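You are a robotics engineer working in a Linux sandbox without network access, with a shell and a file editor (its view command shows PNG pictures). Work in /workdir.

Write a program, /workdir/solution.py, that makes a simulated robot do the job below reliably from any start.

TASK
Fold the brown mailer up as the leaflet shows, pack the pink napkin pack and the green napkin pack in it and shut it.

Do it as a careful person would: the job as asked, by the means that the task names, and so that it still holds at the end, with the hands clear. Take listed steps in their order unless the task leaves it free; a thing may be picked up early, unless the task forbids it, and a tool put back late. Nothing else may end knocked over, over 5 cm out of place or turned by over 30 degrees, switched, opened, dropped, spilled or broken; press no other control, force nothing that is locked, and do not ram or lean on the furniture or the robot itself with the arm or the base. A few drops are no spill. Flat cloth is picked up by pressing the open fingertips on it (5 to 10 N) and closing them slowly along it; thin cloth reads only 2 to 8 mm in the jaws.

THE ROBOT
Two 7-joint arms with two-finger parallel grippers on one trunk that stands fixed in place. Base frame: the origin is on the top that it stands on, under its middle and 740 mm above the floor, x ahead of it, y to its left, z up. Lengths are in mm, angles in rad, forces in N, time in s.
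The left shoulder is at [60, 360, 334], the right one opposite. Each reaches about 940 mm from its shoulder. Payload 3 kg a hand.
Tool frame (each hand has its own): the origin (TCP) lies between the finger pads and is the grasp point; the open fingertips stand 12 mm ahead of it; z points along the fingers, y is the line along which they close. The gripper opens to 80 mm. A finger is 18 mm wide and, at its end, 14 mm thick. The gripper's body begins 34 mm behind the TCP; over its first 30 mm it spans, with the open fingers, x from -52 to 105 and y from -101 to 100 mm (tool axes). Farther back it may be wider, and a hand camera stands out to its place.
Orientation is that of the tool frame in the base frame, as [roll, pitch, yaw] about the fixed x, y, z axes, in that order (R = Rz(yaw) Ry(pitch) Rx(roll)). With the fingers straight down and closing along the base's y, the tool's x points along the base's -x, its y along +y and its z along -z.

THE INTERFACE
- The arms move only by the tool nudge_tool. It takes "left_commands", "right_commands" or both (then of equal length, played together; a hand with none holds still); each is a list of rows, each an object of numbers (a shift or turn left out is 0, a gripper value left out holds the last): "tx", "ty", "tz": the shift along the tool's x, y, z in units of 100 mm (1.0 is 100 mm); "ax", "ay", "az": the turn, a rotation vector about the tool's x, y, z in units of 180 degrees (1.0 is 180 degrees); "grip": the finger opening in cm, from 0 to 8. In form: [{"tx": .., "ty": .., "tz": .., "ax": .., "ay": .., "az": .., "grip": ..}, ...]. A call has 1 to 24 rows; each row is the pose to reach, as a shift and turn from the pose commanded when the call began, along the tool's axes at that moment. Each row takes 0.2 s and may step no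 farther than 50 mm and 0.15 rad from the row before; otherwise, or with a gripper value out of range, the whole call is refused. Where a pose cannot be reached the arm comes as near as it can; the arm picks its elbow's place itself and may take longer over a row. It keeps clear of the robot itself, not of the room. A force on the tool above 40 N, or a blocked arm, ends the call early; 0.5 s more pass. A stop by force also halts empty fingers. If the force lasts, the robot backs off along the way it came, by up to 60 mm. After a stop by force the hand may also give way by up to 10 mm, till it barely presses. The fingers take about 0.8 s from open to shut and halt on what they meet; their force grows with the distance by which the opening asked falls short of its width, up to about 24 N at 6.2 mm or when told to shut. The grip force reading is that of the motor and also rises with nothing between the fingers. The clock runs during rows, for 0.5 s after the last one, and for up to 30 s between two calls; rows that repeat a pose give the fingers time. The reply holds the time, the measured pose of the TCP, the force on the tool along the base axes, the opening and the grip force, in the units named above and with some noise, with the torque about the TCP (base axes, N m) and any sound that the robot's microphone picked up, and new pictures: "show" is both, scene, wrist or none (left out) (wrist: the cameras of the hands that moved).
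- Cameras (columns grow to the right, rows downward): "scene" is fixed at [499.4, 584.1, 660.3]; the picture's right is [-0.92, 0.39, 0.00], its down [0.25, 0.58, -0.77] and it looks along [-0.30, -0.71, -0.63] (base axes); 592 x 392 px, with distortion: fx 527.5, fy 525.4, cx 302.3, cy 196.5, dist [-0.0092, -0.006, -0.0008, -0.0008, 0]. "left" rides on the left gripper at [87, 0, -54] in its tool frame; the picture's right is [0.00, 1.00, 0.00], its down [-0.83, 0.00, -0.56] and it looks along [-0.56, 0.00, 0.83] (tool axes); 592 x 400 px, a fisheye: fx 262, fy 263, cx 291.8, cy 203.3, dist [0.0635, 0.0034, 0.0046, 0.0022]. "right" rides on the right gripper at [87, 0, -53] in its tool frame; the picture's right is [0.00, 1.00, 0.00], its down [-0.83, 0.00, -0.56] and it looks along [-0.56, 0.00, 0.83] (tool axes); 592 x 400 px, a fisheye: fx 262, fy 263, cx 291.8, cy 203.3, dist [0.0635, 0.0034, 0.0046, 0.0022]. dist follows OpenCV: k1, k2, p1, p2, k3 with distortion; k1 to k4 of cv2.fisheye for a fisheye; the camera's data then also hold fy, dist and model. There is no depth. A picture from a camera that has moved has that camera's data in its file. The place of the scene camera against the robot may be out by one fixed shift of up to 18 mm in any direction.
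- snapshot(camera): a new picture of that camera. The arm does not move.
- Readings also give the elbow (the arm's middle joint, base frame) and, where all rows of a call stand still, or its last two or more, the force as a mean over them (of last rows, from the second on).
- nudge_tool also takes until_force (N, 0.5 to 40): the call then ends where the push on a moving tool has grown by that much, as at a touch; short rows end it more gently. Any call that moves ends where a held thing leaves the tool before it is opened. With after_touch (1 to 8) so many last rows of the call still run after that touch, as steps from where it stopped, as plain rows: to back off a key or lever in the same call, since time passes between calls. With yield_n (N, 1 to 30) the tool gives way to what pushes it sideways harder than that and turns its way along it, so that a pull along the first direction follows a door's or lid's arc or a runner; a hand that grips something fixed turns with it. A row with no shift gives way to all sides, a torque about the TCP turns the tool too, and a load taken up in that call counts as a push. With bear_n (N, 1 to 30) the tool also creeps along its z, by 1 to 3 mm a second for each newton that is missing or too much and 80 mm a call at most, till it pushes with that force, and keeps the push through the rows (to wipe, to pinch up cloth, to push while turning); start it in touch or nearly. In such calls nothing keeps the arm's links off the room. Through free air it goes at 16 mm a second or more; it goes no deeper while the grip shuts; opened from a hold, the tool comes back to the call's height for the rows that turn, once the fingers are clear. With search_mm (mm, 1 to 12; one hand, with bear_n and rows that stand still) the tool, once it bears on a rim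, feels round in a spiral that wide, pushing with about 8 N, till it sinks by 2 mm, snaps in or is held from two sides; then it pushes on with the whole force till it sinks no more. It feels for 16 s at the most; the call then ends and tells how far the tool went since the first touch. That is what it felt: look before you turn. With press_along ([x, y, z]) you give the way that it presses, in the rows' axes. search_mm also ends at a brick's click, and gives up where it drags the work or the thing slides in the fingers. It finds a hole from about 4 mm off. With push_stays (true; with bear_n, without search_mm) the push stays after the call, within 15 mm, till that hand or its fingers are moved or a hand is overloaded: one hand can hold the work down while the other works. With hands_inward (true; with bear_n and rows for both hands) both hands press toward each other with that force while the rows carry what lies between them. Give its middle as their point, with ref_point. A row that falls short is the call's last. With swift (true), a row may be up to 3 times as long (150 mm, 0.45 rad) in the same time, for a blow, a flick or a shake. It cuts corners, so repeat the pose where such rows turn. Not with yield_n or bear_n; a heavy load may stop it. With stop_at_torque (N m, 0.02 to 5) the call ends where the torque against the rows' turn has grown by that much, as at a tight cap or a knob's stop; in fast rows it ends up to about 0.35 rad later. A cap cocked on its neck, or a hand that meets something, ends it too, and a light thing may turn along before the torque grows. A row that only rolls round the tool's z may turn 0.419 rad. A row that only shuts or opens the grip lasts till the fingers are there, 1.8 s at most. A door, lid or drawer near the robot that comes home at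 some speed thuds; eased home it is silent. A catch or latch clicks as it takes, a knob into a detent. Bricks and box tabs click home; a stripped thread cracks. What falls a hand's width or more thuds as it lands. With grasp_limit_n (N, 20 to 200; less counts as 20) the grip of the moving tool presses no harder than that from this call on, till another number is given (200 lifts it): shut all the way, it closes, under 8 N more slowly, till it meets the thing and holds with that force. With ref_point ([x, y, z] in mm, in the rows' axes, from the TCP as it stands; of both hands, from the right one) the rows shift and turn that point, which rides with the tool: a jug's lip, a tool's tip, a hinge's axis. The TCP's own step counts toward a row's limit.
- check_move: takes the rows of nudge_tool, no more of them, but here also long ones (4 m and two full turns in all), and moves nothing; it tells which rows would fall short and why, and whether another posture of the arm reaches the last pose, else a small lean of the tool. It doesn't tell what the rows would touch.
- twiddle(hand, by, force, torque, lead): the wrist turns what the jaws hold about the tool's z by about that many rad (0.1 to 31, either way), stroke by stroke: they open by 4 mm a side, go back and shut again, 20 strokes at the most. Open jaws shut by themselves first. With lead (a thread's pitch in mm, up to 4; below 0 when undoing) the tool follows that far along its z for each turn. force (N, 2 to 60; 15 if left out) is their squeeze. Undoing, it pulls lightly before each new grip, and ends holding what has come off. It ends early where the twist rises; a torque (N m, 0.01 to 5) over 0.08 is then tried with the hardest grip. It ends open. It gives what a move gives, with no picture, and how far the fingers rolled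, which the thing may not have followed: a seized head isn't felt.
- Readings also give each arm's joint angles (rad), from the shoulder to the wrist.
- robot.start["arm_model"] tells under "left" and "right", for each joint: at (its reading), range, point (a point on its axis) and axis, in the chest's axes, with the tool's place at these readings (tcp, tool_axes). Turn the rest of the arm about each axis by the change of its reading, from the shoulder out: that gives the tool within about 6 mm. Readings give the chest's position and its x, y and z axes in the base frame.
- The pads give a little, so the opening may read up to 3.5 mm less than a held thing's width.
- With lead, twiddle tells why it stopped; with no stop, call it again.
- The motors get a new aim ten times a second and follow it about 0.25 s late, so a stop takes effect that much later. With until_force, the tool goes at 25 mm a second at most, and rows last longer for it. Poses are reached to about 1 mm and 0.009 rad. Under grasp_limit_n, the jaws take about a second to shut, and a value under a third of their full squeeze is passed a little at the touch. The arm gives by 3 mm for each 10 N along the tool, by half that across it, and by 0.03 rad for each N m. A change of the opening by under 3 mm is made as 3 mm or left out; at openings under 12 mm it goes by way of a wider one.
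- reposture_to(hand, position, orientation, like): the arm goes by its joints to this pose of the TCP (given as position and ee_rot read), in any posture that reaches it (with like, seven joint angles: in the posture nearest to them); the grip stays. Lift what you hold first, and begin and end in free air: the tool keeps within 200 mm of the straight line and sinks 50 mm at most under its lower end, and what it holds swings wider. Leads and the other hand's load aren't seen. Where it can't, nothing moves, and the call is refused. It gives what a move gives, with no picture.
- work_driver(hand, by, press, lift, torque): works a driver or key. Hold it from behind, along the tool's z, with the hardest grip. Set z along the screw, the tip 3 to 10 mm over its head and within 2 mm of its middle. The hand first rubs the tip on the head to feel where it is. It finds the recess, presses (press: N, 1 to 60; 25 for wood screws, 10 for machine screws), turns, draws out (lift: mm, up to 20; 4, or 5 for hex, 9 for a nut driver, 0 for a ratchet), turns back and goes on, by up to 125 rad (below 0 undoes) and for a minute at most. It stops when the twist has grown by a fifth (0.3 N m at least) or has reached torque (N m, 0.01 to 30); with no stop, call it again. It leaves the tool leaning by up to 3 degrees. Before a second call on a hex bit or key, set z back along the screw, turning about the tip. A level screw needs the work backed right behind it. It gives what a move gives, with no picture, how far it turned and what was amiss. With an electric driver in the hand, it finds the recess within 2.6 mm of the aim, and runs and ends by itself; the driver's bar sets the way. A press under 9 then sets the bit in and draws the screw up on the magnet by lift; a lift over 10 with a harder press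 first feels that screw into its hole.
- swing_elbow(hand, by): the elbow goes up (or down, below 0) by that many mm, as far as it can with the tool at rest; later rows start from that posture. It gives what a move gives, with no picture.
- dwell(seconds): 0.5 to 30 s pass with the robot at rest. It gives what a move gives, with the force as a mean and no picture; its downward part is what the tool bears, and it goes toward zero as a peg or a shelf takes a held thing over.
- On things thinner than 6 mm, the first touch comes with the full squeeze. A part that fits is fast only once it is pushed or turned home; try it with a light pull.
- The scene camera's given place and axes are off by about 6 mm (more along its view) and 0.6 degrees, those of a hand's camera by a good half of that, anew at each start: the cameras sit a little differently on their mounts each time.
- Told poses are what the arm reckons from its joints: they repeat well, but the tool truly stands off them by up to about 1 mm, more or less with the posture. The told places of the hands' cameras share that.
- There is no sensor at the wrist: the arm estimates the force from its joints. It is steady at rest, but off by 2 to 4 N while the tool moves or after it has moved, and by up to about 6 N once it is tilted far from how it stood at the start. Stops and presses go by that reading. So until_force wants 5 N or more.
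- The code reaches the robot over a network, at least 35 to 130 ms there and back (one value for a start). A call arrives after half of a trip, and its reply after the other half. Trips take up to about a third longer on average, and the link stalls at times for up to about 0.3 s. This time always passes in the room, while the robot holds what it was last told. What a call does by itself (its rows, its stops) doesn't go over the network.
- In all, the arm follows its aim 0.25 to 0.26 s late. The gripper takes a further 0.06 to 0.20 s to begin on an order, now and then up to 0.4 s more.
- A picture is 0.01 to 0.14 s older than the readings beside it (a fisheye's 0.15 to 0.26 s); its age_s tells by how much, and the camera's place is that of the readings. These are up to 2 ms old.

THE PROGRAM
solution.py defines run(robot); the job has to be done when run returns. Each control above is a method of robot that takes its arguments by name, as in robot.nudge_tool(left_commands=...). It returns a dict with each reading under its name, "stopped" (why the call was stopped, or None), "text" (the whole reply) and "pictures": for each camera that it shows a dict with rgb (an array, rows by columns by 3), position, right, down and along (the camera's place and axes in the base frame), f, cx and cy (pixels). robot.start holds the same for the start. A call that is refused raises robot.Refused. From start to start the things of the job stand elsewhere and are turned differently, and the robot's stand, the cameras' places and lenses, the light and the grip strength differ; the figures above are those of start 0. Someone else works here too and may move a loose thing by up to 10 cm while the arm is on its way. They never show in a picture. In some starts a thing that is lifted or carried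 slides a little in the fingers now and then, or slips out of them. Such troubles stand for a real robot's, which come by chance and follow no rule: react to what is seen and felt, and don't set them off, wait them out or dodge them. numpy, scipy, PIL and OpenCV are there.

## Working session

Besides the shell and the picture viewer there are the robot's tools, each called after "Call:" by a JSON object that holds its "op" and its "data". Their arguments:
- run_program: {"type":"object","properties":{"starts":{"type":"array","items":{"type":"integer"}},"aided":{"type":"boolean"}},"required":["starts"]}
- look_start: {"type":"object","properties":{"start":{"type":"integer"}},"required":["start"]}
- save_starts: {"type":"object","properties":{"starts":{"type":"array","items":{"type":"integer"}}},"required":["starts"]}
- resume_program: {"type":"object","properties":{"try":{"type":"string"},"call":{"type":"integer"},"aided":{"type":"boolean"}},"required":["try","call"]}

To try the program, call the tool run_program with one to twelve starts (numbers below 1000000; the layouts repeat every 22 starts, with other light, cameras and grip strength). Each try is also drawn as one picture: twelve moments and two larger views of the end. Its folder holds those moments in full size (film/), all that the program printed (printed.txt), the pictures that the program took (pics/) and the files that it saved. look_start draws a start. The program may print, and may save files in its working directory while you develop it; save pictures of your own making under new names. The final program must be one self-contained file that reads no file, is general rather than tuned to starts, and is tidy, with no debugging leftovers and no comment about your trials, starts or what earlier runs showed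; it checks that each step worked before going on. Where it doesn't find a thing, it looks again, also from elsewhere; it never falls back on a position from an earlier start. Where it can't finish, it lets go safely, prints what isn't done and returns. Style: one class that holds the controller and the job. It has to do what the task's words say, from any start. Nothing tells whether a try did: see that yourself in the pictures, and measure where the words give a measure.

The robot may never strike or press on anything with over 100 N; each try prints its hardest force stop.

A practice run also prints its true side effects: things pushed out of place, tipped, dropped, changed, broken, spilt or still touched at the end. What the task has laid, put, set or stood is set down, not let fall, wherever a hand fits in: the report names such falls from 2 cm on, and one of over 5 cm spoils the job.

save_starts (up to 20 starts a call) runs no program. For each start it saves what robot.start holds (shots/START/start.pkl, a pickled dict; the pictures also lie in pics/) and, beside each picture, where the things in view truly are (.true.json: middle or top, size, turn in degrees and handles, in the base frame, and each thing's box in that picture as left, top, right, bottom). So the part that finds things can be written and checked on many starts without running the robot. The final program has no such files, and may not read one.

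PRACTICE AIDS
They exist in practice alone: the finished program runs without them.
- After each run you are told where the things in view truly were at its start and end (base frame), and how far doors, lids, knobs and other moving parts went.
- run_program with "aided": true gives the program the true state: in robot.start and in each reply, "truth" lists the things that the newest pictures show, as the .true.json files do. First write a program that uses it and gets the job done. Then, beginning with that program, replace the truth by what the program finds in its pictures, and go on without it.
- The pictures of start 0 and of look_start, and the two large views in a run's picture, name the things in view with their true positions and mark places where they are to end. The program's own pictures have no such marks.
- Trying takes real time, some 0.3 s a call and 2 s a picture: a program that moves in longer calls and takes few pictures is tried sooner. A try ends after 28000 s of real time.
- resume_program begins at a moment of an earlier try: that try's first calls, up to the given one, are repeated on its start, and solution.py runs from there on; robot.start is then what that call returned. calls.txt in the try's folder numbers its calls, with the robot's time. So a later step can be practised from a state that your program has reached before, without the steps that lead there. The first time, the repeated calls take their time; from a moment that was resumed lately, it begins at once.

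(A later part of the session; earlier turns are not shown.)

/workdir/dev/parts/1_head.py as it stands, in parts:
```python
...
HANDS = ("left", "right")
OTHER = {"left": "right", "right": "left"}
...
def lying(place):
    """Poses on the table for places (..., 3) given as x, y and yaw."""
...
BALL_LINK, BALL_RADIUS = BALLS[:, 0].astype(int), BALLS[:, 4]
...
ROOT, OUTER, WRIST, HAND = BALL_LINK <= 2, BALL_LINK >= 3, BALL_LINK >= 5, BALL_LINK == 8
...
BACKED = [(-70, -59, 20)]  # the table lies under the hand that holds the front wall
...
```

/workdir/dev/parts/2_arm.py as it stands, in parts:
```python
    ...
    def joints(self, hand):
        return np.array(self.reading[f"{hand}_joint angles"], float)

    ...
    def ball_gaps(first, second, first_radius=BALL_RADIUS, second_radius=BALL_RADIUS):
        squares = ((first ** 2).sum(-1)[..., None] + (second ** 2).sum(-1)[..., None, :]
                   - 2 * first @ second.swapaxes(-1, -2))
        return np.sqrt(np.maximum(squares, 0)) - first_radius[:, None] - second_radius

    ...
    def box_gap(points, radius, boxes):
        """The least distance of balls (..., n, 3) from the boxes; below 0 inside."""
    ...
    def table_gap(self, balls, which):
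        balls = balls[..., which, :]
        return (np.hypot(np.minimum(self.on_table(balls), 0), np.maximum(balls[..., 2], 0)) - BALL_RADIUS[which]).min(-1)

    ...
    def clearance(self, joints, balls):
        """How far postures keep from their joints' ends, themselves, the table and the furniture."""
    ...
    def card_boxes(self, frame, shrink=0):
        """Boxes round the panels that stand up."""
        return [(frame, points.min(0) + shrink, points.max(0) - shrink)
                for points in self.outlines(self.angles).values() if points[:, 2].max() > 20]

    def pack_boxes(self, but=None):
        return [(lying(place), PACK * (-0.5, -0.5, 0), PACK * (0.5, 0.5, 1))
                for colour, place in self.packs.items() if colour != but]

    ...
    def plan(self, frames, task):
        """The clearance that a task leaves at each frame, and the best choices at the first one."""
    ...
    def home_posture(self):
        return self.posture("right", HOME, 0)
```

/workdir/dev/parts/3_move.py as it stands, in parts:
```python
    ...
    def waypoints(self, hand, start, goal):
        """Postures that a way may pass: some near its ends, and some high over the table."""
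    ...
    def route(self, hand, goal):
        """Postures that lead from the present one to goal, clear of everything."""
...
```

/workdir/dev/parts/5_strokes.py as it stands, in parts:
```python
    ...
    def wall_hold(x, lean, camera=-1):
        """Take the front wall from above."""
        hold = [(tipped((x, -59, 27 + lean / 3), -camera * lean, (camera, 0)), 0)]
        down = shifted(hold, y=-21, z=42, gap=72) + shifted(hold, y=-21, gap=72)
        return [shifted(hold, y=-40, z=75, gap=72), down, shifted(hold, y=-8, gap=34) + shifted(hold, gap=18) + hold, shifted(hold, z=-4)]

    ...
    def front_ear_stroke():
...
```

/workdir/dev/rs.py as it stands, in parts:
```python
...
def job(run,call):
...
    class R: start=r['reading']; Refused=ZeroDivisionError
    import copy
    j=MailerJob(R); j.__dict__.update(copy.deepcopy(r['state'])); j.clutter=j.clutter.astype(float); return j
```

```bash
cd /workdir/dev; cat dbg.py x8.py rs.py dl.py mk.sh dry.py dryall.sh drysum.sh; wc dryjob.py mock.py
```

```text
import re, pickle, glob, time, copy, sys, traceback
np.set_printoptions(precision=1, suppress=True, linewidth=200)
TNAME={n:'brown mailer '+n.replace('tuck','tuck flap').replace('wing','lid wing') for n in PANELS if n!='base'}
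def short(n): return ''.join(w[0] for w in n.split())+('d' if n=='lid' else '')
class Dev(MailerJob):
    VERB=0; GUARD=True; SNAP=False
    def snap(s):
        if s.SNAP: s.note(s.robot.snapshot(camera='scene')); s.n+=1
    def __init__(s,robot):
        super().__init__(robot); s.mock=type(robot).__name__=='Mock'; s.truth={}; s.log=[]; s.note(robot.start); s.n=0; s.saved=[]
        if s.mock:
            for h in HANDS: T=np.eye(4); T[:3,3],T[:3,:3]=robot.cmd[h]; s.aim[h]=T
            if getattr(robot,'state',None): s.__dict__.update(robot.state)
        elif robot.start['time_s']>0:
            import base64,zlib
            s.__dict__.update(pickle.loads(zlib.decompress(base64.b64decode(STATE)))); s.note(robot.start); print('state at',s.n,[round(distance(s.aim[h],s.measured(h))[0]) for h in HANDS])
    def mark(s,tag=None):
        if tag: print('== %s: call %d t%.0f cpu%.0f'%(tag,s.n,s.reading['time_s'],time.process_time()))
        c=s.__dict__.pop('_c',None)
        if c is None or c[0] is not s.clutter: c=[s.clutter,np.clip(s.clutter,-400,400).astype(np.int16)]
        d=copy.deepcopy({k:v for k,v in s.__dict__.items() if k not in('robot','reading','log','mock','saved','clutter','debug','blank_rings','boxes','boxes_for','VERB','GUARD','SNAP')}); d['clutter']=c[1]; s._c=c
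        if s.mock:
            if tag: s.robot.dump('/workdir/dev/ck/%s.pkl'%tag.split()[0],d)
            return
        s.log.append(dict(state=d,reading={k:v for k,v in s.reading.items() if k not in('pictures','arm_model','text','truth')}))
    def flush(s):
        if not s.mock: pickle.dump(s.log,open('state.pkl','wb')); pickle.dump(s.saved,open('shots.pkl','wb'))
    def note(s,r):
        for t in r.get('truth') or []: s.truth[t['name']]=t
    def call(s,control,**a):
        r=super().call(control,**a); s.note(r); s.n+=1
        for l in (r.get('text') or '').split('\n'):
            if l and not re.match(r'(left|right)(_| joints allow)|chest|time_s|stops so far|taken|heard|stopped in row|truth|picture',l): print('   TEXT',s.n,l[:200])
        return r
    def true_place(s): m=s.truth['brown mailer']; return np.array([*m['centre'][:2],m['yaw']],float)
    def true_pack(s,c): m=s.truth.get(c+' napkin pack'); return m and np.array([*m['centre'][:2],m['yaw']],float)
    def true_angles(s): return {n:s.truth[t]['now'] for n,t in TNAME.items() if t in s.truth}
    def off(s,place=None):
        place=s.place if place is None else place; p=s.true_place(); return np.append(lying(place)[:2,:2].T@(p-place)[:2],wrap(p[2]-place[2]))
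    def rep(s,tag,h=None):
        if s.place is None: return
        o='%d %s'%(s.n,tag); M=lying(s.place)
        if 'brown mailer' in s.truth:
            A=s.true_angles(); ch={n:v for n,v in A.items() if abs(v-getattr(s,'shown',{}).get(n,0))>1.4}; s.shown={**getattr(s,'shown',{}),**ch}
            o+=' M%+.0f%+.0f%+.0f'%tuple(s.off())+(' tilt%d'%s.truth['brown mailer']['tilt'] if s.truth['brown mailer']['tilt'] else '')+' '+' '.join('%s=%.0f'%(short(n),v) for n,v in ch.items())
        if h: o+=' |%s F%.0f,%.0f,%.0f w%.1f'%(h[0],*(M[:3,:3].T@s.reading[h+'_contact_force']),s.opening(h)); e=distance(s.aim[h],s.measured(h)); o+=' e%.0f'%e[0] if e[0]>1.5 else ''
        if s.mock and s.VERB>1: o+=' '+str(s.robot.touched()).replace("'",'')
        print(o)
    def move(s,hand,leg,*a,**k):
        f=sys._getframe(1); tag=[n for n,v in f.f_locals.items() if v is leg]; tag=tag[0] if tag else f.f_code.co_name
        try: r=super().move(hand,leg,*a,**k)
        finally:
            s.snap(); s.mark()
            if s.VERB: s.rep(tag,hand)
        if r: print('   heard',r)
        return r
    def opening(s,h): w=super().opening(h); return max(w,1) if s.mock else w
    def wait(s,t): super().wait(t); s.mark()
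    def take_posture(s,hand,joints,like=None):
        super().take_posture(hand,joints,like); s.snap(); s.SNAP and s.rep('posture',hand); s.mark(); e=np.abs(s.joints(hand)-joints).max()
        if e>.15: print('   posture',hand,'off %.2f'%e,like is not None)
    def hauls(s,goal):
        r=super().hauls(goal)
        for hand,_,q,route in r: print('haul',hand,route[0],route[8],route[-1])
        if not r: print('no haul to',goal)
        return r
    def drag(s,shift): print('drag',shift); return super().drag(shift)
    def prepare(s,tasks):
        t0=time.process_time(); t,c=super().prepare(tasks); print('prepared',t.hand,'side',t.side,s.place,'hold',[i for i,h in enumerate(t.holds) if h is c[0][0]],'cpu%.0f'%(time.process_time()-t0),'gap %.0f'%s.plan(lying(s.place)[None],t)[0][0]); return t,c
    def pick(s,hand,colour,stroke,joints): print('pick',hand,colour,s.packs[colour],joints,'lean %.0f'%np.degrees(np.arccos(-stroke[0][0][0][2,2]))); return super().pick(hand,colour,stroke,joints)
    def set_down(s,hand,stroke,spot,joints): print('set down',spot); return super().set_down(hand,stroke,spot,joints)
    def until(s,done,what,*a,**k):
        s.mark(what); super().until(done,what,*a,**k)
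class Guarded(Dev):
    def shoot(s,hand):
        shot=super().shoot(hand); f=sys._getframe(1); tags=[]
        while f and len(tags)<4:
            if f.f_code.co_name[0]!='<' and f.f_code.co_name not in tags: tags.append(f.f_code.co_name)
            f=f.f_back
        pic={k:v for k,v in shot.items() if k not in('kind','rgb','frame')}; pic['png']=cv2.imencode('.png',shot['rgb'].astype(np.uint8))[1]
        s.mark(); s.saved.append(dict(tags=tags,n=s.n,hand=hand,pic=pic,state=s.log[-1]['state'],tool=s.measured(hand),joints={k:s.joints(k) for k in HANDS})); return shot
    def check(s,tag):
        if 'brown mailer' not in s.truth: print(tag,s.place,' '.join('%s=%.0f'%(short(n),v) for n,v in s.angles.items() if abs(v)>2)); return
        e=s.off(); A=s.true_angles(); d={n:s.angles[n]-v for n,v in A.items()}
        bad=np.hypot(*e[:2])>3 or abs(e[2])>1.5 or max(map(abs,d.values()))>8
        print('%d %s %s err'%(s.n,tag,s.place),e,' '.join('%s=%.0f%+.0f'%(short(n),A[n],v) for n,v in d.items() if abs(v)>2.5),'BAD'*int(bad))
        if bad and s.GUARD: s.place=s.true_place(); s.angles.update(A); s.seen_angles=dict(s.angles)
    def survey(s):
        if s.place is not None: return
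        super().survey(); s.check('survey'); print('table',s.table.round(3).tolist()); s.mark()
    def match_mailer(s,shots):
        r=super().match_mailer(shots); s.bad=getattr(s,'bad',[])+[round(float(r[0]),3)]; return r
    def find_mailer(s):
        s.bad=[]
        try: super().find_mailer()
        except Setback as e:
            if not(s.GUARD and s.truth): raise
            print('FIND FAILED',e)
        s.check('find%s'%s.bad); s.mark()
    def match_pack(s,shots,colour):
        p=super().match_pack(shots,colour); t=s.true_pack(colour)
        if p is None or t is None: print('  %d pack'%s.n,colour,p,t); return p
        e=p-t; e[2]=wrap(2*e[2])/2; print('  %d pack'%s.n,colour,p,'err',e,'z',s.truth[colour+' napkin pack']['centre'][2],'tilt',s.truth[colour+' napkin pack'].get('tilt')); return p
    def match_load(s,hand,held):
        r=super().match_load(hand,held); t=s.truth.get(s.carried+' napkin pack'); c=carry(r,np.array([[0,0,8.]]))[0]
        print('  %d load'%s.n,c,'taken',carry(held,np.array([[0,0,8.]]))[0],'turn %.0f'%distance(r,held)[1],'true',t and (carry(np.linalg.inv(s.measured(hand)),np.array([t['centre']]))[0],t.get('tilt'))); return r
    def glance(s,hand):
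        try: super().glance(hand)
        finally: r=s.debug; print('  %d glance'%s.n,r[0]-s.place,'%.3f %.3f'%r[1:],'true',s.true_place()-s.place if s.truth else '')
class Blind(Dev):
    TAB={0:(396,-736),3:(298,-446),8:(298,-444),13:(395,-640),14:(347,-793),15:(394,-742),17:(444,-640),5:(396,-640),19:(646,-443),20:(640,-846)}
    def shoot(s,hand): return None
    def glance(s,hand): pass
    def survey(s):
        if s.place is not None: return
        for hand in HANDS: s.rise(hand, max(0, TALLEST + 72 - s.aim[hand][2, 3]))
        s.rest(*HANDS)
        if not getattr(s,'NOTOUR',0): s.tour(*OVERVIEWS, ((190, 0), -50, 30, 520), ((190, 0), 50, 30, 520))
        s.place=s.true_place(); lay=s.robot.lay; e=s.robot.edge; y=s.TAB.get(lay,(0,np.clip(-643+1.1*s.place[1],-846,-444)))[1]
        s.table=np.array([(1,0,e),(-1,0,738-e),(0,1,y+1286),(0,-1,-y)],float)
        x0,y0={19:(363,-122),20:(378,-521)}.get(lay,(-330,-210)); u=((MAP[...,0]>x0)&(MAP[...,0]<x0+193)&(MAP[...,1]>y0)&(MAP[...,1]<y0+420)).astype(np.uint8)
        s.clutter=CELL*(cv2.distanceTransform(1-u,cv2.DIST_L2,5).clip(0,999)-cv2.distanceTransform(u,cv2.DIST_L2,5))
        for c in COLOURS: s.packs[c]=s.true_pack(c)
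    def match_mailer(s,shots): return 0,s.true_place(),{**s.angles,**s.true_angles()}
    def match_pack(s,shots,colour): return s.true_pack(colour)
    def match_load(s,hand,held): return held
def Job(robot): return (Blind if type(robot).__name__=='Mock' else Guarded)(robot)
class Tee:
    """prints go to log.txt; only lines that start with ! are shown"""
    def __init__(s): s.f=open('log.txt','w'); s.o=sys.stdout; s.b=''
    def write(s,t):
        s.f.write(t); s.f.flush(); s.b+=t
        while '\n' in s.b:
            l,s.b=s.b.split('\n',1)
            if l.startswith(('Setback','NOT DONE','== end','Traceback')): s.o.write(l[:130]+'\n')
    def flush(s): pass
def drive(robot,f,verb=1,quiet=True):
    import contextlib
    with contextlib.redirect_stdout(Tee() if quiet and type(robot).__name__!='Mock' else sys.stdout):
        j=Job(robot); j.VERB=verb
        try: f(j)
        except Setback as e: print('NOT DONE',e)
        except Exception: traceback.print_exc(file=sys.stdout)
        finally: j.mark('end'); j.flush()
def run(robot):
    Dev.GUARD=False; drive(robot,lambda j:j.run())
# real state: job(run, call) gives a MailerJob as it stood then
import sys,glob,pickle,numpy as np,time
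src=''.join(open(f).read() for f in sorted(glob.glob('/workdir/dev/parts/*.py'))); open('/tmp/rs_src.py','w').write(src); exec(compile(src,'/tmp/rs_src.py','exec'),globals())
np.set_printoptions(precision=1,suppress=True,linewidth=200)
LOGS={}
def job(run,call):
    if run not in LOGS: LOGS[run]=pickle.load(open('/workdir/runs/%s/state.pkl'%run,'rb'))
    r=[r for r in LOGS[run] if r['state']['n']<=call][-1]
    class R: start=r['reading']; Refused=ZeroDivisionError
    import copy
    j=MailerJob(R); j.__dict__.update(copy.deepcopy(r['state'])); j.clutter=j.clutter.astype(float); return j
import sys,glob,time,numpy as np,pickle
from dry import *
src=''.join(open(f).read() for f in sorted(glob.glob('/workdir/dev/parts/*.py')))+open('/workdir/dev/dbg.py').read()+open('/workdir/dev/dryjob.py').read()
open('/tmp/dl_src.py','w').write(src); exec(compile(src,'/tmp/dl_src.py','exec'),globals())
def at(lay,tag): return load(Mock(lay,warn=6),tag)
#!/bin/bash
cd /workdir/dev; cat parts/*.py dbg.py $1 > ../solution.py
python3 - $2 $3 >> ../solution.py <<'P'
import sys,pickle,glob,base64,zlib
st=None
if len(sys.argv)>2:
    L=pickle.load(open(glob.glob('/workdir/runs/%s/state.pkl'%(sys.argv[1] if '_' in sys.argv[1] else sys.argv[1]+'_*'))[0],'rb')); st=[r['state'] for r in L if r['state']['n']==int(sys.argv[2])][-1]
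print('STATE=%r'%(st and base64.b64encode(zlib.compress(pickle.dumps(st)))))
P
"""kinematics-only run: python3 dry.py START [verb]"""
import sys,time,numpy as np,mujoco,pickle
from mock import *
from mock import Mock as M0
class Mock(M0):
    def advance(s,A,B,T=.2,until=None,f0=None):
        for h in B:
            F=fk(h,s.q[h])[8]; s.d.joint(h).qpos=[*F[:3,3]/1000,*quat(F[:3,:3])]; s.aim(h,F[:3,3],F[:3,:3])
            for k in (1,-1): s.d.joint(f'{h}_f{k}').qpos=s.grip[h]/2000
        s.d.time+=T; mujoco.mj_kinematics(s.m,s.d)
    def idle(s,T): s.d.time+=T
    def clear(s):
        s.d.ncon=0; super().clear()
        s.log={k:v for k,v in s.log.items() if not(k.split('|')[-1] in PAN and (s.mute or v>0))}
    mute=False
    def force(s,h): return np.zeros(3)
    def put(s,place,angles):
        d=s.d; d.joint('base').qpos=[place[0]/1000,place[1]/1000,.0015,*quat(Rot.from_euler('z',place[2],degrees=True).as_matrix())]
        for n,a in angles.items():
            if n!='base': d.qpos[s.adr[s.names.index(n.replace('tuck','tuck flap').replace('wing','lid wing'))]]=np.radians(a)
    def dump(s,*a): pass
if __name__=='__main__':
    t=time.time(); st=int(sys.argv[1]); r=Mock(st,warn=6); ns={}
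    import glob
    src=''.join(open(f).read() for f in sorted(glob.glob('/workdir/dev/parts/*.py')))+open('/workdir/dev/dbg.py').read()+open('/workdir/dev/dryjob.py').read()
    open('/tmp/dry_src%d.py'%st,'w').write(src)
    exec(compile(src,'/tmp/dry_src%d.py'%st,'exec'),ns); ns['dry'](r,sys.argv[2:]); print('real %.0f'%(time.time()-t))
#!/bin/bash
# dryall.sh "layouts" [opts]
L=$1; shift
for l in $L; do echo $l; done | xargs -P 2 -I{} sh -c "OMP_NUM_THREADS=1 OPENBLAS_NUM_THREADS=1 timeout 1500 python3 -u /workdir/dev/dry.py {} $* > /tmp/d{}.txt 2>&1"
#!/bin/bash
for l in $1; do echo "#$l hauls $(grep -c ^haul /tmp/d$l.txt) drags $(grep -c ^drag /tmp/d$l.txt) picks $(grep -c ^pick /tmp/d$l.txt) gaps $(grep ^prepared /tmp/d$l.txt | awk '{printf "%s ",$NF}') $(grep '== end' /tmp/d$l.txt | cut -c8-)"; grep -h "Setback\|NOT DONE\|Error\|!!" /tmp/d$l.txt | cut -c1-130 | awk '!s[$0]++' | head -${2:-4}; done
   39   156  2167 dryjob.py
  275  1287 21095 mock.py
  314  1443 23262 total
```

```bash
cd /workdir/dev; cat dryjob.py; tail -40 ../runs/048_start61/log.txt | cut -c1-200; echo; tail -30 ../runs/048_start45/log.txt | cut -c1-200
```

```text
class Dry(Blind):
    def rep(s,*a): pass
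    def opening(s,h):
        g=s.robot.grip[h]; return (52 if s.carried and s.loaded==h else 3) if g==0 else g
    def pick(s,hand,*a): s.loaded=hand; return super().pick(hand,*a)
    def call(s,control,**a):
        if s.place is not None: s.robot.put(s.place,s.angles)
        s.robot.mute=sys._getframe(3).f_code.co_name in('haul','fold','shut_lid')
        r=super().call(control,**a); r['heard']='click click'; return r
    def match_mailer(s,shots): return 0,s.place+np.random.randn(3)*(1,1,.4),dict(s.angles)
    def match_pack(s,shots,colour):
        if colour in s.packed: return np.array([*carry(lying(s.place),np.array([[*s.packed[colour],0]]))[0,:2],0])
        p=s.packs[colour].copy()
        if np.array_equal(p,s.place): p[:2]=carry(lying(s.place),np.array([[-30 if s.packed else 30,5,0.]]))[0,:2]
        return p
    def survey(s):
        super().survey(); 
        for c in COLOURS:
            s.packs[c][2]+=s.yaw
    def mark(s,tag=None):
        if tag: print('== %s: call %d t%.0f cpu%.0f'%(tag,s.n,s.reading['time_s'],time.process_time()))
        if tag and tag!='end': pickle.dump((dict(s.robot.q),dict(s.robot.cmd),dict(s.robot.grip),{k:v for k,v in s.__dict__.items() if k not in('robot','reading','log','until')}),open('/tmp/dry%d_%s.pkl'%(s.robot.lay,''.join(w[0] for w in tag.split())),'wb'))
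    def move(s,hand,leg,*a,**k): return MailerJob.move(s,hand,leg,*a,**k)
def load(robot,tag):
    j=Dry(robot); robot.q,robot.cmd,robot.grip,d=pickle.load(open('/tmp/dry%d_%s.pkl'%(robot.lay,tag),'rb')); j.__dict__.update(d)
    robot.advance(None,robot.cmd); [robot.links(h) for h in HANDS]; j.reading.update(robot.reply(None)); return j
def dry(robot,args):
    np.random.seed(0); opt=dict(a.split('=') for a in args)
    j=load(robot,opt['from']) if 'from' in opt else Dry(robot); j.yaw=float(opt.get('yaw',0))
    if 'to' in opt:
        u=j.until
        def until(done,what,*a,**k):
            if opt['to'] in what: j.mark(what); raise Setback('(stop)')
            u(done,what,*a,**k)
        j.until=until
    try: j.run()
    except Setback as e: print('NOT DONE',e)
    j.mark('end')
321 take_hold M-0-1-1  |r F2,1,0 w71.9
322 close M-3+0+0 fw=90 |r F2,1,2 w2.9
323 grip M-3+0+0  |r F1,1,-0 w2.9
324 steadied M-3+0+0  |r F2,3,11 w2.9 e5
Setback (folding the ears): the left arm finds no free way.
325 let_go M-4+1-1 fw=78 |r F4,-0,-2 w26.8
326 rise M-4+1-1  |r F4,1,-0 w26.8
329 find[0.005] [ 355.3   -2.4 -161.2] err [ 0.5 -2.7 -0.8]  
prepared left side right [ 355.3   -2.4 -161.2] hold [0] cpu0 gap 24
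  332 glance [ 0.5  2.  -0.1] 0.002 0.001 true [-1.3  2.4 -0.8]
333 take_hold M+0-3-1  |r F1,1,-0 w71.9
334 close M-2+0+0 fw=90 bw=77 |r F3,-0,2 w2.9
335 grip M-2+0+0  |r F2,-0,-0 w2.9
336 steadied M-3-0+0  |r F5,2,10 w2.9 e4
Setback (folding the ears): the left arm finds no free way.
337 let_go M-4-0-1 fw=78 |r F3,1,-2 w26.8
338 rise M-4-0-1  |r F2,1,-3 w26.8
342 find[0.0] [ 359.7   -3.3 -161.2] err [-0.1 -2.4 -0.8]  
prepared left side right [ 359.7   -3.3 -161.2] hold [0] cpu0 gap 20
  345 glance [1.3 1.6 0.1] 0.001 0.000 true [-0.7  2.3 -0.8]
346 take_hold M-0-2-1  |r F2,-1,-0 w72.0
347 close M-2+0+0 fw=90 |r F2,-0,2 w2.9
348 grip M-1+0+0  |r F4,-0,3 w2.9
349 steadied M-3-1+0  |r F6,1,11 w2.9 e4
Setback (folding the ears): the left arm finds no free way.
350 let_go M-3+1-1 fw=78 |r F3,0,-1 w26.8
351 rise M-3+1-1  |r F3,2,-0 w26.8
355 find[0.0] [ 364.1   -4.8 -161.5] err [ 0.5 -2.  -0.5]  
prepared left side right [ 364.1   -4.8 -161.5] hold [0] cpu0 gap 15
  359 glance [0.9 1.4 0. ] 0.001 0.000 true [-1.1  1.8 -0.5]
360 take_hold M+1-2-0  |r F4,-0,-1 w72.2
361 close M-1-0+1 fw=90 |r F1,-0,0 w2.9
362 grip M-1-0-0  |r F1,-0,-0 w2.9
363 steadied M-2-0-0  |r F5,1,11 w2.9 e4
Setback (folding the ears): the left arm finds no free way.
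364 let_go M-3+0-0 fw=78 |r F2,-0,-0 w26.8
365 rise M-3+0-0  |r F2,3,-0 w26.8
368 find[0.0] [ 368.2   -6.1 -161.6] err [ 0.5 -2.4 -0.4]  
NOT DONE folding the ears did not work
== end: call 368 t815 cpu85

518 close M+2+0-0  |l F3,-1,0 w2.7
519 grip M+2+0-0  |l F3,-1,0 w2.7
520 steadied M+2+0-0  |l F0,-4,14 w2.7 e4
525 fold M+3+1-0 rwt=86 |r F-0,1,0 w53.7
527 push M+3+1-0 lfe=88 low=62 lwt=7 liw=6 |r F-2,0,-2 w53.7
529 away M+3+1-0 low=32 lwt=1 liw=1 |r F-0,1,-2 w53.7
533 leave_hold M+4+0-0 lfe=86 |l F3,1,1 w71.8
534 leave_hold M+4+0-0  |l F2,1,0 w71.8
539 find[0.0] [ 291.5  -44.5 -147.7] err [ 0.8 -3.5  0.7] fw=90-6 rwt=86+4 riw=94-4 BAD
prepared left side left [ 291.5  -44.5 -147.7] hold [3] cpu0 gap 23
  548 glance [-1.5  1.6  0.2] 0.002 0.001 true [-2.5  2.5  0.7]
549 take_hold M+1-3+1  |r F1,-1,-0 w71.6
550 close M+3-0-0  |r F1,-2,1 w2.7
551 grip M+3-0-0  |r F1,-2,-1 w2.7
552 steadied M+3-0-0  |r F2,-0,14 w2.7 e4
556 roll M+3-0-0  |l F0,1,1 w0.0
557 lift M+3-0-0 lfe=89 lbe=89 low=86 lwt=5 liw=4 |l F-1,0,1 w0.0
558 fold M+3-0-0 low=81 lwt=86 liw=10 |l F2,0,1 w69.9
559 down M+3-0-0 low=89 lwt=98 liw=54 |l F3,1,4 w50.2
561 squeeze M+1+0-0 lwt=72 liw=101 |l F4,-1,3 w13.8
562 lock M+2-0-0 lwt=94 liw=86 |l F0,2,2 w12.2
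Setback (rolling the side walls): the left hand was stopped in row 19 (left hand): the force on the tool passed its limit at 40 N (the readings are from after the stop); the commanded pose is now the 
563 let_go M+2-0-0  |l F1,2,1 w36.2
564 rise M+2-0-0  |l F3,1,1 w36.2
565 let_go M+2-0-0  |r F2,0,-2 w26.7 e4
   TEXT 566 right hand out of reach, approached as far as the arm can: row 1 (row 1: the arm would meet the robot's body; short by 8.0 mm and 0.0 rad)
566 rise M+2-0-0  |r F1,-1,-2 w26.7
While letting go: the right hand fell short of its aim.
NOT DONE the right arm finds no free way
== end: call 566 t1233 cpu85
```

```bash
cd /workdir/dev; for s in 44 48 49 51 59; do echo "#### $s"; grep -n "Setback\|NOT DONE\|While\|== end" ../runs/048_start$s/log.txt | cut -c1-170; done
```

```text
#### 44
26:Setback (raising the front wall): the right hand was stopped in row 6 (right hand): the force on the tool passed its limit at 40 N (the readings are from after the sto
199:Setback (rolling the side walls): the right hand was stopped in row 19 (right hand): the force on the tool passed its limit at 40 N (the readings are from after the s
216:Setback (rolling the side walls): the right hand was stopped in row 2 (right hand): the force on the tool passed its limit at 47 N (the readings are from after the st
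218:While letting go: the left hand fell short of its aim.
313:NOT DONE rolling the side walls did not work
314:== end: call 636 t1427 cpu79
#### 48
40:Setback (raising the front wall): the left hand was stopped in row 19 (left hand): the force on the tool passed its limit at 40 N (the readings are from after the stop
190:Setback (rolling the side walls): the right hand was stopped in row 4 (left hand): the force on the tool passed its limit at 40 N (the readings are from after the sto
215:Setback (rolling the side walls): the right hand was stopped in row 11 (right hand): the force on the tool passed its limit at 41 N (the readings are from after the s
219:While letting go: the left hand fell short of its aim.
230:Setback (rolling the side walls): the left hand was stopped in row 2 (left hand): the force on the tool passed its limit at 40 N (the readings are from after the stop
301:NOT DONE rolling the side walls did not work
302:== end: call 601 t1296 cpu70
#### 49
211:Setback (rolling the side walls): the left hand was stopped in row 3 (left hand): the force on the tool passed its limit at 43 N (the readings are from after the stop
215:While letting go: the right hand fell short of its aim.
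216:NOT DONE the right arm finds no free way
217:== end: call 436 t892 cpu52
#### 51
89:Setback (folding the ears): the mailer is not where it was.
92:While letting go: the right hand fell short of its aim.
212:Setback (rolling the side walls): the left hand was stopped in row 3 (left hand): the force on the tool passed its limit at 42 N (the readings are from after the stop
216:While letting go: the right hand fell short of its aim.
308:NOT DONE rolling the side walls did not work
309:== end: call 653 t1353 cpu59
#### 59
26:Setback (raising the front wall): the right hand was stopped in row 4 (right hand): the force on the tool passed its limit at 40 N (the readings are from after the sto
35:Setback (raising the front wall): the right hand was stopped in row 5 (right hand): the force on the tool passed its limit at 40 N (the readings are from after the sto
44:Setback (raising the front wall): the right hand was stopped in row 11 (right hand): the force on the tool passed its limit at 40 N (the readings are from after the st
53:Setback (raising the front wall): the right hand was stopped in row 4 (right hand): the force on the tool passed its limit at 40 N (the readings are from after the sto
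57:NOT DONE raising the front wall did not work
58:== end: call 105 t181 cpu19
```

```bash
cd /workdir/dev; cat > t19.py <<'E'
from rs import *
j=job('048_start61',324)
print(j.place, j.joints('left'), j.joints('right'))
name, ways, holds = "front ear", [j.front_ear_stroke()], [j.wall_hold(-70, 22)]
tasks=j.tasks(['right'],[ways],holds,BACKED)
for t in tasks:
    g,c=j.plan(lying(j.place)[None],t); print(t.hand,g,c and c[1][1].round(2), c and c[0][1].round(2))
t=tasks[0]; g,c=j.plan(lying(j.place)[None],t); goal=c[1][1]; hand='left'
boxes = j.pack_boxes(j.carried) + j.card_boxes(lying(j.place))
other = j.balls(OTHER[hand], j.joints(OTHER[hand]))
def gaps(joints):
    balls = j.balls(hand, joints)
    return np.stack([j.clearance(joints, balls), j.ball_gaps(balls, other).min((-1, -2)),
                             j.box_gap(balls[:, OUTER], BALL_RADIUS[OUTER] + 45 * bool(j.carried), boxes),
                             j.table_gap(balls, HAND) - 10], -1), balls[:, HAND].mean(1)
print(gaps(np.array([j.joints(hand),goal])))
W=j.waypoints(hand,j.joints(hand),goal); G,P=gaps(W)
for w,g,p in zip(W,G,P): print(w.round(1),g,p)
print(other[::3].round())
E
python3 t19.py
```

```text
[ 350.2   -0.8 -161.3] [-1.3 -0.4 -0.   2.5 -0.   1.1 -1.3] [ 0.9  0.6 -0.1  1.9  0.3  1.  -2.8]
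left [20.] [ 1.1 -0.   0.   2.9  0.   0.3 -0.1] [ 0.9  0.6  0.   1.8  0.2  1.1 -2.7]
right [-8.9] [-0.4  0.1  1.5  2.7 -0.5  0.3 -3.5] [ 0.6  0.1  0.   2.5  0.4  0.8 -2.6]
(array([[142.9, 191.9, 360.6, 321.7],
       [ 37.2,  32.6,  29.5,  75. ]]), array([[160.6, 750.2, 398. ],
       [203.5,  50.1, 155.6]]))
[-1.3 -0.5 -0.   2.3 -0.   1.3 -1.3] [163.  191.8 432.  400.9] [160.6 750.2 478. ]
[-1.2 -0.5 -0.   2.1 -0.   1.5 -1.3] [185.7 191.8 505.  490.3] [160.6 750.2 568. ]
[-1.2 -0.4  0.1  2.   0.   1.5 -1.1] [194.9 190.3 497.9 490.2] [240.6 750.2 568. ]
[-1.3 -0.5 -0.1  2.1 -0.1  1.5 -1.4] [176.8 193.2 496.9 490.3] [100.6 750.2 568. ]
[-1.3 -0.2 -0.1  1.9 -0.   1.5 -1.3] [206.4 192.1 536.7 504.6] [160.6 830.2 568. ]
[-1.2 -0.7  0.   2.3 -0.   1.6 -1.2] [128.9 191.3 468.6 487.3] [160.6 670.2 568. ]
[-1.2 -0.3  0.1  2.3  0.   1.1 -1.1] [163.8 189.4 348.7 341.4] [280.6 750.2 418. ]
[-1.1 -0.2  0.2  2.   0.   1.3 -0.9] [192.9 188.6 416.9 410.7] [360.6 750.2 488. ]
[-1.2 -0.2  0.1  1.7  0.   1.7 -1. ] [221.4 189.6 540.2 569.8] [300.6 750.2 648. ]
[ 1.1 -0.3  0.   2.9  0.   0.6 -0.1] [ 37.7   6.8 107.9 155. ] [203.5  50.1 235.6]
[ 1.1 -0.5  0.   2.8  0.   0.9 -0.1] [ 38.1 -16.2 161.9 245. ] [203.5  50.1 325.6]
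[ 1.  -0.4 -0.1  2.7 -0.   0.9 -0.3] [ 92.  -50.6 138.4 245. ] [283.5  50.1 325.6]
[ 1.2 -0.6  0.1  2.8  0.1  0.9  0. ] [ 24.2  40.2 189.3 245. ] [143.5  50.1 325.6]
[ 1.1 -0.8 -0.   3.  -0.   1.  -0.2] [ 32.1  -0.9 215.2 245. ] [203.5 130.1 325.6]
[ 1.2 -0.3  0.   2.6  0.   0.9 -0. ] [ 13.1 -24.2  98.6 245. ] [203.5 -29.9 325.6]
[ 1.   0.1 -0.1  2.7  0.   0.4 -0.4] [120.  -62.5  47.8  95. ] [323.5  50.1 175.6]
[ 1.   0.  -0.2  2.5  0.   0.7 -0.5] [144.9 -79.9  59.1 165. ] [403.5  50.1 245.6]
[ 1.  -0.4 -0.1  2.4 -0.1  1.1 -0.4] [138.2 -66.2 169.2 325. ] [343.5  50.1 405.6]
[ 0.9 -0.3  0.   2.3  0.   1.2 -1.3] [111.6 -66.1 149.2 348. ] [335.3   7.2 428.6]
[ 0.9 -0.3  0.   2.3  0.   1.2 -0.1] [111.6 -69.5 161.3 348. ] [325.4   7.7 428.6]
[ 0.4 -0.9  0.   2.7  0.   1.3 -1.3] [116.2  80.3 334.7 348. ] [330.9 258.9 428.6]
[ 0.4 -0.9  0.   2.7  0.   1.3 -0.1] [116.2  59.3 323.5 348. ] [322.1 254.2 428.6]
[-0.5 -0.8  0.   2.7  0.   1.3 -1.3] [119.7 194.3 342.  348. ] [323.8 506.4 428.6]
[-0.5 -0.8  0.   2.7  0.   1.3 -0.1] [119.7 194.3 342.  348. ] [321.7 496.7 428.6]
[ 0.7 -0.   0.   2.   0.   1.2 -1.3] [186.8   2.9 150.6 348. ] [483.6   8.1 428.6]
[ 0.7 -0.   0.   2.   0.   1.2 -0.1] [186.8   2.9 140.4 348. ] [473.9   6.5 428.6]
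[ 0.3 -0.4  0.   2.4  0.   1.2 -1.3] [159.7  98.  326.8 348. ] [479.7 258.9 428.6]
[ 0.3 -0.4  0.   2.4  0.   1.2 -0.1] [159.7  69.1 290.6 348.4] [471.7 253.2 428.6]
[-0.3 -0.3  0.   2.3  0.   1.2 -1.3] [162.4 201.  359.2 348. ] [474.9 507.3 428.6]
[-0.3 -0.3  0.   2.3  0.   1.2 -0.1] [162.4 201.  356.9 348.8] [471.3 498.1 428.6]
[-1.3 -0.4  0.   2.5  0.   1.1 -1.3] [143.3 193.3 360.6 322.3] [161.1 749.9 398.6]
[-1.3 -0.4  0.   2.5  0.   1.1 -0.1] [143.3 193.3 355.2 327.7] [166.7 741.7 398.6]
[[  60. -360.   30.]
 [  60. -360.  184.]
 [  60. -360.  334.]
 [ 122. -279.  470.]
 [ 173. -122.  535.]
 [ 306.  -60.  490.]
 [ 320.   63.  377.]
 [ 353.  128.  285.]
 [ 471.  103.  225.]
 [ 421.  169.  160.]
 [ 416.  123.  111.]
 [ 454.   22.  121.]
 [ 510.  116.   76.]
 [ 420.   39.   54.]]
```

```bash
cd /workdir/dev; cat > t19.py <<'E'
from rs import *
for run,call in (('048_start45',566),('048_start49',436),('048_start45',564),('048_start49',434)):
    j=job(run,call)
    print(run,call,j.place, j.joints('left').round(2), j.joints('right').round(2), j.aim['left'][:3,3], j.aim['right'][:3,3])
    boxes = j.pack_boxes(j.carried) + j.card_boxes(lying(j.place))
    for hand in HANDS:
        other = j.balls(OTHER[hand], j.joints(OTHER[hand]))
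        def gaps(joints):
            balls = j.balls(hand, joints)
            return np.stack([j.clearance(joints, balls), j.ball_gaps(balls, other).min((-1, -2)),
                                 j.box_gap(balls[:, OUTER], BALL_RADIUS[OUTER] + 45 * bool(j.carried), boxes),
                                 j.table_gap(balls, HAND) - 10], -1), balls[:, HAND].mean(1)
        t=time.time()
        try: r=len(j.route(hand,j.home_posture()))
        except Setback as e: r=e
        print('  ',hand,gaps(j.joints(hand)[None]),r,'%.1f'%(time.time()-t))
E
python3 t19.py; sed -n 205,217p ../runs/048_start49/log.txt | cut -c1-200; sed -n 186,196p ../runs/048_start48/log.txt | cut -c1-200; sed -n 212,236p ../runs/048_start48/log.txt | cut -c1-200;  sed -n 86,94p ../runs/048_start51/log.txt | cut -c1-200
```

```text
048_start45 566 [ 291.5  -44.5 -147.7] [ 0.5  0.   0.4  2.5 -0.   0.6 -0.1] [-0.3 -0.3  1.6  3.  -0.4 -0.2 -2. ] [367.6  12.  170. ] [183.1 -42.9 100.3]
   left (array([[141. ,  25.9,   8.4, 145. ]]), array([[362.7,  18.9, 225.7]])) 2 0.0
   right (array([[-2.8, 25.9, 14.3, 74.9]]), array([[171.4, -50. , 155.4]])) the right arm finds no free way 5.4
048_start49 436 [ 287.1   -3.  -141.9] [ 0.1 -0.1  0.7  2.6  0.   0.6 -0.1] [ 1.6  0.1 -0.5  2.8 -0.8  0.1  1.3] [367.2  65.1 170. ] [181.   -9.7  86.2]
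   left (array([[124.6,  31.4,   6.1, 142.9]]), array([[360.4,  71. , 225.5]])) 2 0.0
   right (array([[44.2, 31.4, 11. , 61.6]]), array([[165.2, -21.6, 139.7]])) the right arm finds no free way 6.2
048_start45 564 [ 291.5  -44.5 -147.7] [ 0.5  0.   0.4  2.5 -0.   0.6 -0.1] [-0.9 -0.5  2.2  2.9 -0.3 -0.4 -2. ] [367.6  12.  170. ] [197.  -34.5  41.5]
   left (array([[140.7,  44.7,   9. , 145.1]]), array([[362.3,  19.4, 225.8]])) 2 0.0
   right (array([[ 32.4,  44.7, -24.3,  19.9]]), array([[186.2, -41.1, 100.5]])) the right arm finds no free way 5.8
048_start49 434 [ 287.1   -3.  -141.9] [ 0.2  0.2  0.5  2.6 -0.4  0.4  0.2] [ 1.7  0.3 -0.6  2.8 -0.9 -0.1  1.4] [367.2  65.1  95.6] [193.8  -1.2  38.4]
   left (array([[122. ,  46.4,  -4.6,  67.9]]), array([[358.8,  71. , 150.5]])) 2 0.0
   right (array([[ 40.1,  46.4, -23.1,  17.4]]), array([[172.1, -15.7,  95.5]])) 4 0.6
425 steadied M+1+1-0  |r F1,1,12 w2.5 e4
429 roll M-1+1-0  |l F-1,1,0 w0.0
430 lift M-1+1-0  |l F-1,1,1 w0.0
431 fold M-0+1-0  |l F0,2,0 w69.9
432 down M+6+1-1 bw=87 lfe=84 lbe=88 low=30 lwt=151 liw=-33 |l F-23,2,19 w53.4 e14
433 squeeze M+9+2-1 lfe=83 lbe=85 lwt=123 liw=-3 |l F-1,-1,4 w41.4
Setback (rolling the side walls): the left hand was stopped in row 3 (left hand): the force on the tool passed its limit at 43 N (the readings are from after the stop); the commanded pose is now the m
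434 let_go M+7-1-0 lfe=86 low=41 lwt=82 liw=4 |l F-1,-0,-2 w65.4 e2
435 rise M+7-1-0 bw=82 |l F0,1,-2 w65.4
436 let_go M+7-1-0 fw=79 |r F-1,1,-0 w26.6
While letting go: the right hand fell short of its aim.
NOT DONE the right arm finds no free way
== end: call 436 t892 cpu52
397 roll M+0+1+0  |r F2,1,0 w0.0
398 lift M+0+1+0 rfe=89 rbe=89 row=87 rwt=5 riw=4 |r F2,0,0 w0.0
399 fold M+2-0+0 row=83 rwt=79 riw=15 |r F-2,-2,4 w70.1
400 down M+2-0+0 rwt=76 riw=24 |r F0,-1,1 w69.8
Setback (rolling the side walls): the right hand was stopped in row 4 (left hand): the force on the tool passed its limit at 40 N (the readings are from after the stop); the commanded pose is now the 
401 let_go M+1+1+0 fw=80 |l F0,-0,0 w26.7 e3
402 rise M+1+1+0  |l F-2,1,1 w26.7 e4
403 let_go M-53+5-3 rfe=86 rbe=82 row=61 rwt=50 riw=14 |r F1,-1,2 w79.7
404 rise M-53+5-3 row=47 rwt=42 riw=11 |r F1,-0,0 w79.7
413 find[0.01] [268.4  45.5 -18.6] err [-0.6 -2.8  0.6] fw=79+10 lfe=84+4 lbe=80+4 rbe=82-38 rwt=42+48 riw=11+79 BAD
haul left [268.4  45.5 -18.6] [294.2  72.7 -11.1] [320.  100.   -3.6]
438 lift M-3+0-0 row=58 rwt=48 |r F2,-0,1 w0.0
439 fold M-3+0+1 rfe=88 rbe=84 row=69 rwt=74 riw=31 |r F-4,-2,7 w70.7 e3
440 down M-1+1+1 bw=83 rbe=107 row=85 rwt=33 riw=81 |r F-4,-2,8 w70.4
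Setback (rolling the side walls): the right hand was stopped in row 11 (right hand): the force on the tool passed its limit at 41 N (the readings are from after the stop); the commanded pose is now th
441 let_go M+0+2+1 fw=80 rbe=109 rwt=37 riw=77 |l F1,-0,1 w26.7 e3
   TEXT 442 left hand out of reach, approached as far as the arm can: row 2 (row 2: joint 1 at its end (1 is at the shoulder); short by 23.0 mm and 0.0 rad)
442 rise M+0+2+1  |l F1,0,0 w26.7
While letting go: the left hand fell short of its aim.
443 let_go M-9+2-0 rfe=86 rbe=82 row=48 rwt=39 riw=50 |r F1,-0,1 w79.7 e2
444 rise M-9+2-0  |r F1,-1,-0 w79.7 e2
451 find[0.004] [315.6 107.3  -2.8] err [-1.5 -2.4  0.8] fw=79+11 lfe=84+4 lbe=80+3 rbe=82-47 rwt=39+51 riw=50+40 BAD
prepared right side right [315.6 107.3  -2.8] hold [3] cpu0 gap 23
   posture left off 0.29 False
  456 glance [ 0.2 -6.2 -0.2] 0.023 0.000 true [-1.6 -2.3  0.8]
457 take_hold M-1-2+1  |l F-0,2,1 w72.2
458 close M-3+1-0 fw=90 |l F2,2,10 w2.8
459 grip M-3+2+1  |l F1,1,3 w2.8
460 steadied M-3+1-0 bw=81 |l F-1,1,1 w2.8
Setback (rolling the side walls): the left hand was stopped in row 2 (left hand): the force on the tool passed its limit at 40 N (the readings are from after the stop); the commanded pose is now the m
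461 let_go M-3+1-0 fw=79 |l F0,1,1 w26.7
462 rise M-3+1-0  |l F0,1,1 w26.7
466 find[0.004] [314.8 109.8  -3.3] err [-1.7 -1.9  0.3] fw=79+11 lfe=84+4 lbe=80+3 rbe=82-47 rwt=39+51 riw=49+41 BAD
prepared right side right [314.8 109.8  -3.3] hold [3] cpu0 gap 29
  470 glance [-0.2 -6.4 -0.3] 0.024 0.000 true [-1.8 -1.8  0.3]
471 take_hold M-2-2+0  |l F-1,0,0 w72.5
184 find[0.0] [337.6 -21.1 -92.2] err [-2.  -1.6  0.2] bw=79+3 
prepared left side left [337.6 -21.1 -92.2] hold [0] cpu4 gap 28
  194 glance [-5.4 -6.1 -0.1] 0.022 0.002 true [-1.6  2.1  0.2]
Setback (folding the ears): the mailer is not where it was.
   TEXT 195 right hand out of reach, approached as far as the arm can: row 8 (row 8: joint 4 at its end (1 is at the shoulder); short by 5.0 mm and 0.0 rad)
195 let_go M-2-2+0  |r F-2,2,1 w23.9
While letting go: the right hand fell short of its aim.
199 find[0.0] [334.3 -19.6 -92.5] err [-0.7  1.6  0.5]  
prepared left side left [334.3 -19.6 -92.5] hold [0] cpu0 gap 24
```

```bash
cd /workdir/dev; grep -n "def " mock.py kin.py | head -60; sed -n '/def ik/,/^def /p' kin.py mock.py | head -60; sed -n '/def nudge_tool/,/def dwell/p' mock.py | cut -c1-260 | head -90
```

```text
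mock.py:7:def mir(P): return [(-x,y) for x,y in P]
mock.py:8:def sym(P): return P+mir(P)[::-1]
mock.py:9:def rect(x0,x1,y0,y1): return [(x0,y0),(x1,y0),(x1,y1),(x0,y1)]
mock.py:12:def panels():
mock.py:29:def fm(a): return ' '.join('%.6g'%x for x in np.ravel(a))
mock.py:30:def build(par):
mock.py:32:    def mesh(P):
mock.py:34:    def body(n,org):
mock.py:75:def quat(R): return Rot.from_matrix(R).as_quat(scalar_first=True)
mock.py:80:    def __init__(s,start,par=None,pose=None,edge=None,warn=12):
mock.py:115:    def load(s,run,t):
mock.py:130:    def put(s,place=None,angles={},packs={}):
mock.py:137:    def aim(s,h,p,R):
mock.py:139:    def links(s,h):
mock.py:142:    def force(s,h):
mock.py:145:    def plastic(s):
mock.py:154:    def clear(s):
mock.py:168:    def dump(s,f,state=None): pickle.dump(dict(state=state,bore=s.bore,qpos=s.d.qpos.copy(),ctrl=s.d.ctrl.copy(),mp=s.d.mocap_pos.copy(),mq=s.d.mocap_quat.copy(),rest=s.rest.copy(),q=dict(s.q),cmd=dict(s.cmd),grip=dict(s.grip)),open(f,'wb'))
mock.py:169:    def restore(s,f):
mock.py:172:    def advance(s,A,B,T=.2,until=None,f0=None):
mock.py:180:    def solve(s,h,p,R):
mock.py:185:    def nudge_tool(s,left_commands=None,right_commands=None,show=None,until_force=None,bear_n=None,**kw):
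mock.py:211:    def idle(s,T):
mock.py:213:    def dwell(s,seconds): s.idle(min(seconds,8)); return s.reply(None)
mock.py:214:    def snapshot(s,camera): return s.reply(None)
mock.py:215:    def reposture_to(s,hand,position,orientation,like=None):
mock.py:223:    def reply(s,stop,show=None):
mock.py:236:    def touched(s):
mock.py:238:    def render(s,views=((200,35),(-90,89.9)),size=440,span=620,arms=True):
mock.py:263:    def film(s,f='/workdir/v/s.png',n=2):
kin.py:7:def _T(a,al,d):
kin.py:11:def rz(t):
kin.py:15:def fk(h,q):
kin.py:22:def jac(h,F):
kin.py:26:def logR(R):
kin.py:30:def ik(h,q,p,R,n=30):
kin.py:43:def cyl(c,ax,r,a,b,n=12,ch=0):
kin.py:48:def box(x,y,z): return np.array([[a,b,c] for a in x for b in y for c in z],float)
kin.py:59:def handpts():
kin.py:64:def rbox(c,R,s): return np.array(c)+box((-s[0],s[0]),(-s[1],s[1]),(-s[2],s[2]))@R.T
def ik(h,q,p,R,n=30):
    q=np.array(q,float)
    for it in range(n):
        F=fk(h,q); e=np.r_[(p-F[8][:3,3])/1000,logR(R@F[8][:3,:3].T)]
        if np.abs(e).max()<1e-5: break
        J=jac(h,F); free=np.ones(7)
        for k in range(3):
            Jf=J*free; dq=Jf.T@np.linalg.solve(Jf@Jf.T+1e-5*np.eye(6),e)
            bad=((q+dq>HI)&(q>=HI-1e-6))|((q+dq<LO)&(q<=LO+1e-6))
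            if not bad.any(): break
            free[bad]=0
        q=np.clip(q+dq*min(1,.3/np.abs(dq).max()),LO,HI)
    return q,np.linalg.norm(e[:3])*1000,np.linalg.norm(e[3:])
def cyl(c,ax,r,a,b,n=12,ch=0):
    def nudge_tool(s,left_commands=None,right_commands=None,show=None,until_force=None,bear_n=None,**kw):
        C={h:c for h,c in (('left',left_commands),('right',right_commands)) if c}; base={**s.cmd,**{h:v for h,v in s.bore.items() if h in C}}; [s.bore.pop(h,0) for h in C]; stop=None; f0={h:s.force(h) for h in C}
        creep=0
        n=len(next(iter(C.values()))); assert n<=24
        for i in range(n):
            B={};T=.2
            for h,c in C.items():
                r=c[i]; p,R=base[h]; B[h]=(p+R@np.array([r.get(k,0) for k in ('tx','ty','tz')])*100,R@cv2.Rodrigues(np.array([r.get(k,0) for k in ('ax','ay','az')],float)*np.pi)[0])
                dd=np.linalg.norm(B[h][0]+creep*B[h][1][:,2]-s.cmd[h][0]); w=logR(s.cmd[h][1].T@B[h][1])
                if dd>50.01 or (np.linalg.norm(w)>.1501 and (np.linalg.norm(w[:2])>1e-3 or abs(w[2])>.419)): raise Refused('row too long')
                if until_force: T=max(T,dd/25)
                if 'grip' in r:
                    if abs(r['grip']*10-s.grip[h])>1 and dd<.01 and np.linalg.norm(w)<1e-4: T=.9
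                    s.grip[h]=r['grip']*10
                    for k in (1,-1): s.d.actuator(f'{h}_f{k}').ctrl=s.grip[h]/2000-(.003 if s.grip[h]==0 else 0)
                if bear_n:
                    z=B[h][1][:,2]; creep+=np.clip((bear_n+s.force(h)@z)*.2,-3,3); B[h]=(B[h][0]+z*creep,B[h][1])
                s.solve(h,*B[h])
            stop=s.advance(s.cmd,B,T,until_force,f0); s.clear()
            if stop:
                for h in C: b=s.d.body(h+'_hand'); s.cmd[h]=(b.xpos*1000,b.xmat.reshape(3,3).copy()); s.aim(h,*s.cmd[h])
                break
            s.cmd.update(B)
        s.idle(.5)
        if bear_n: b=s.d.body(h+'_hand'); s.bore[h]=(b.xpos*1000,b.xmat.reshape(3,3).copy())
        return s.reply(stop,show)
    def idle(s,T):
        for k in range(int(T/.01)): mujoco.mj_step(s.m,s.d,5); s.plastic()
    def dwell(s,seconds): s.idle(min(seconds,8)); return s.reply(None)
```

```bash
cd /workdir/runs; grep -h -B1 "heard" 04[0-9]_*/log.txt 05*_*/log.txt 2>/dev/null | cut -c1-150 | grep -v "^--" | paste - - | cut -c1-220 | head -60
```

```text
198 lock M+0-1-0 bw=88 row=90 rwt=90 riw=90 |r F1,-1,17 w16.2 e7	   heard click, click
269 lock M+1+1+0 low=90 lwt=93 liw=86 |l F-4,-2,15 w16.3 e7	   heard click, click
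479 lock M+0-0+1 bw=88 rwt=87 riw=94 |r F2,-1,18 w15.9 e7	   heard click, click
417 lock M+0+1+0 bw=88 lwt=89 liw=91 |l F-0,-3,18 w16.0 e7	   heard click, click
```

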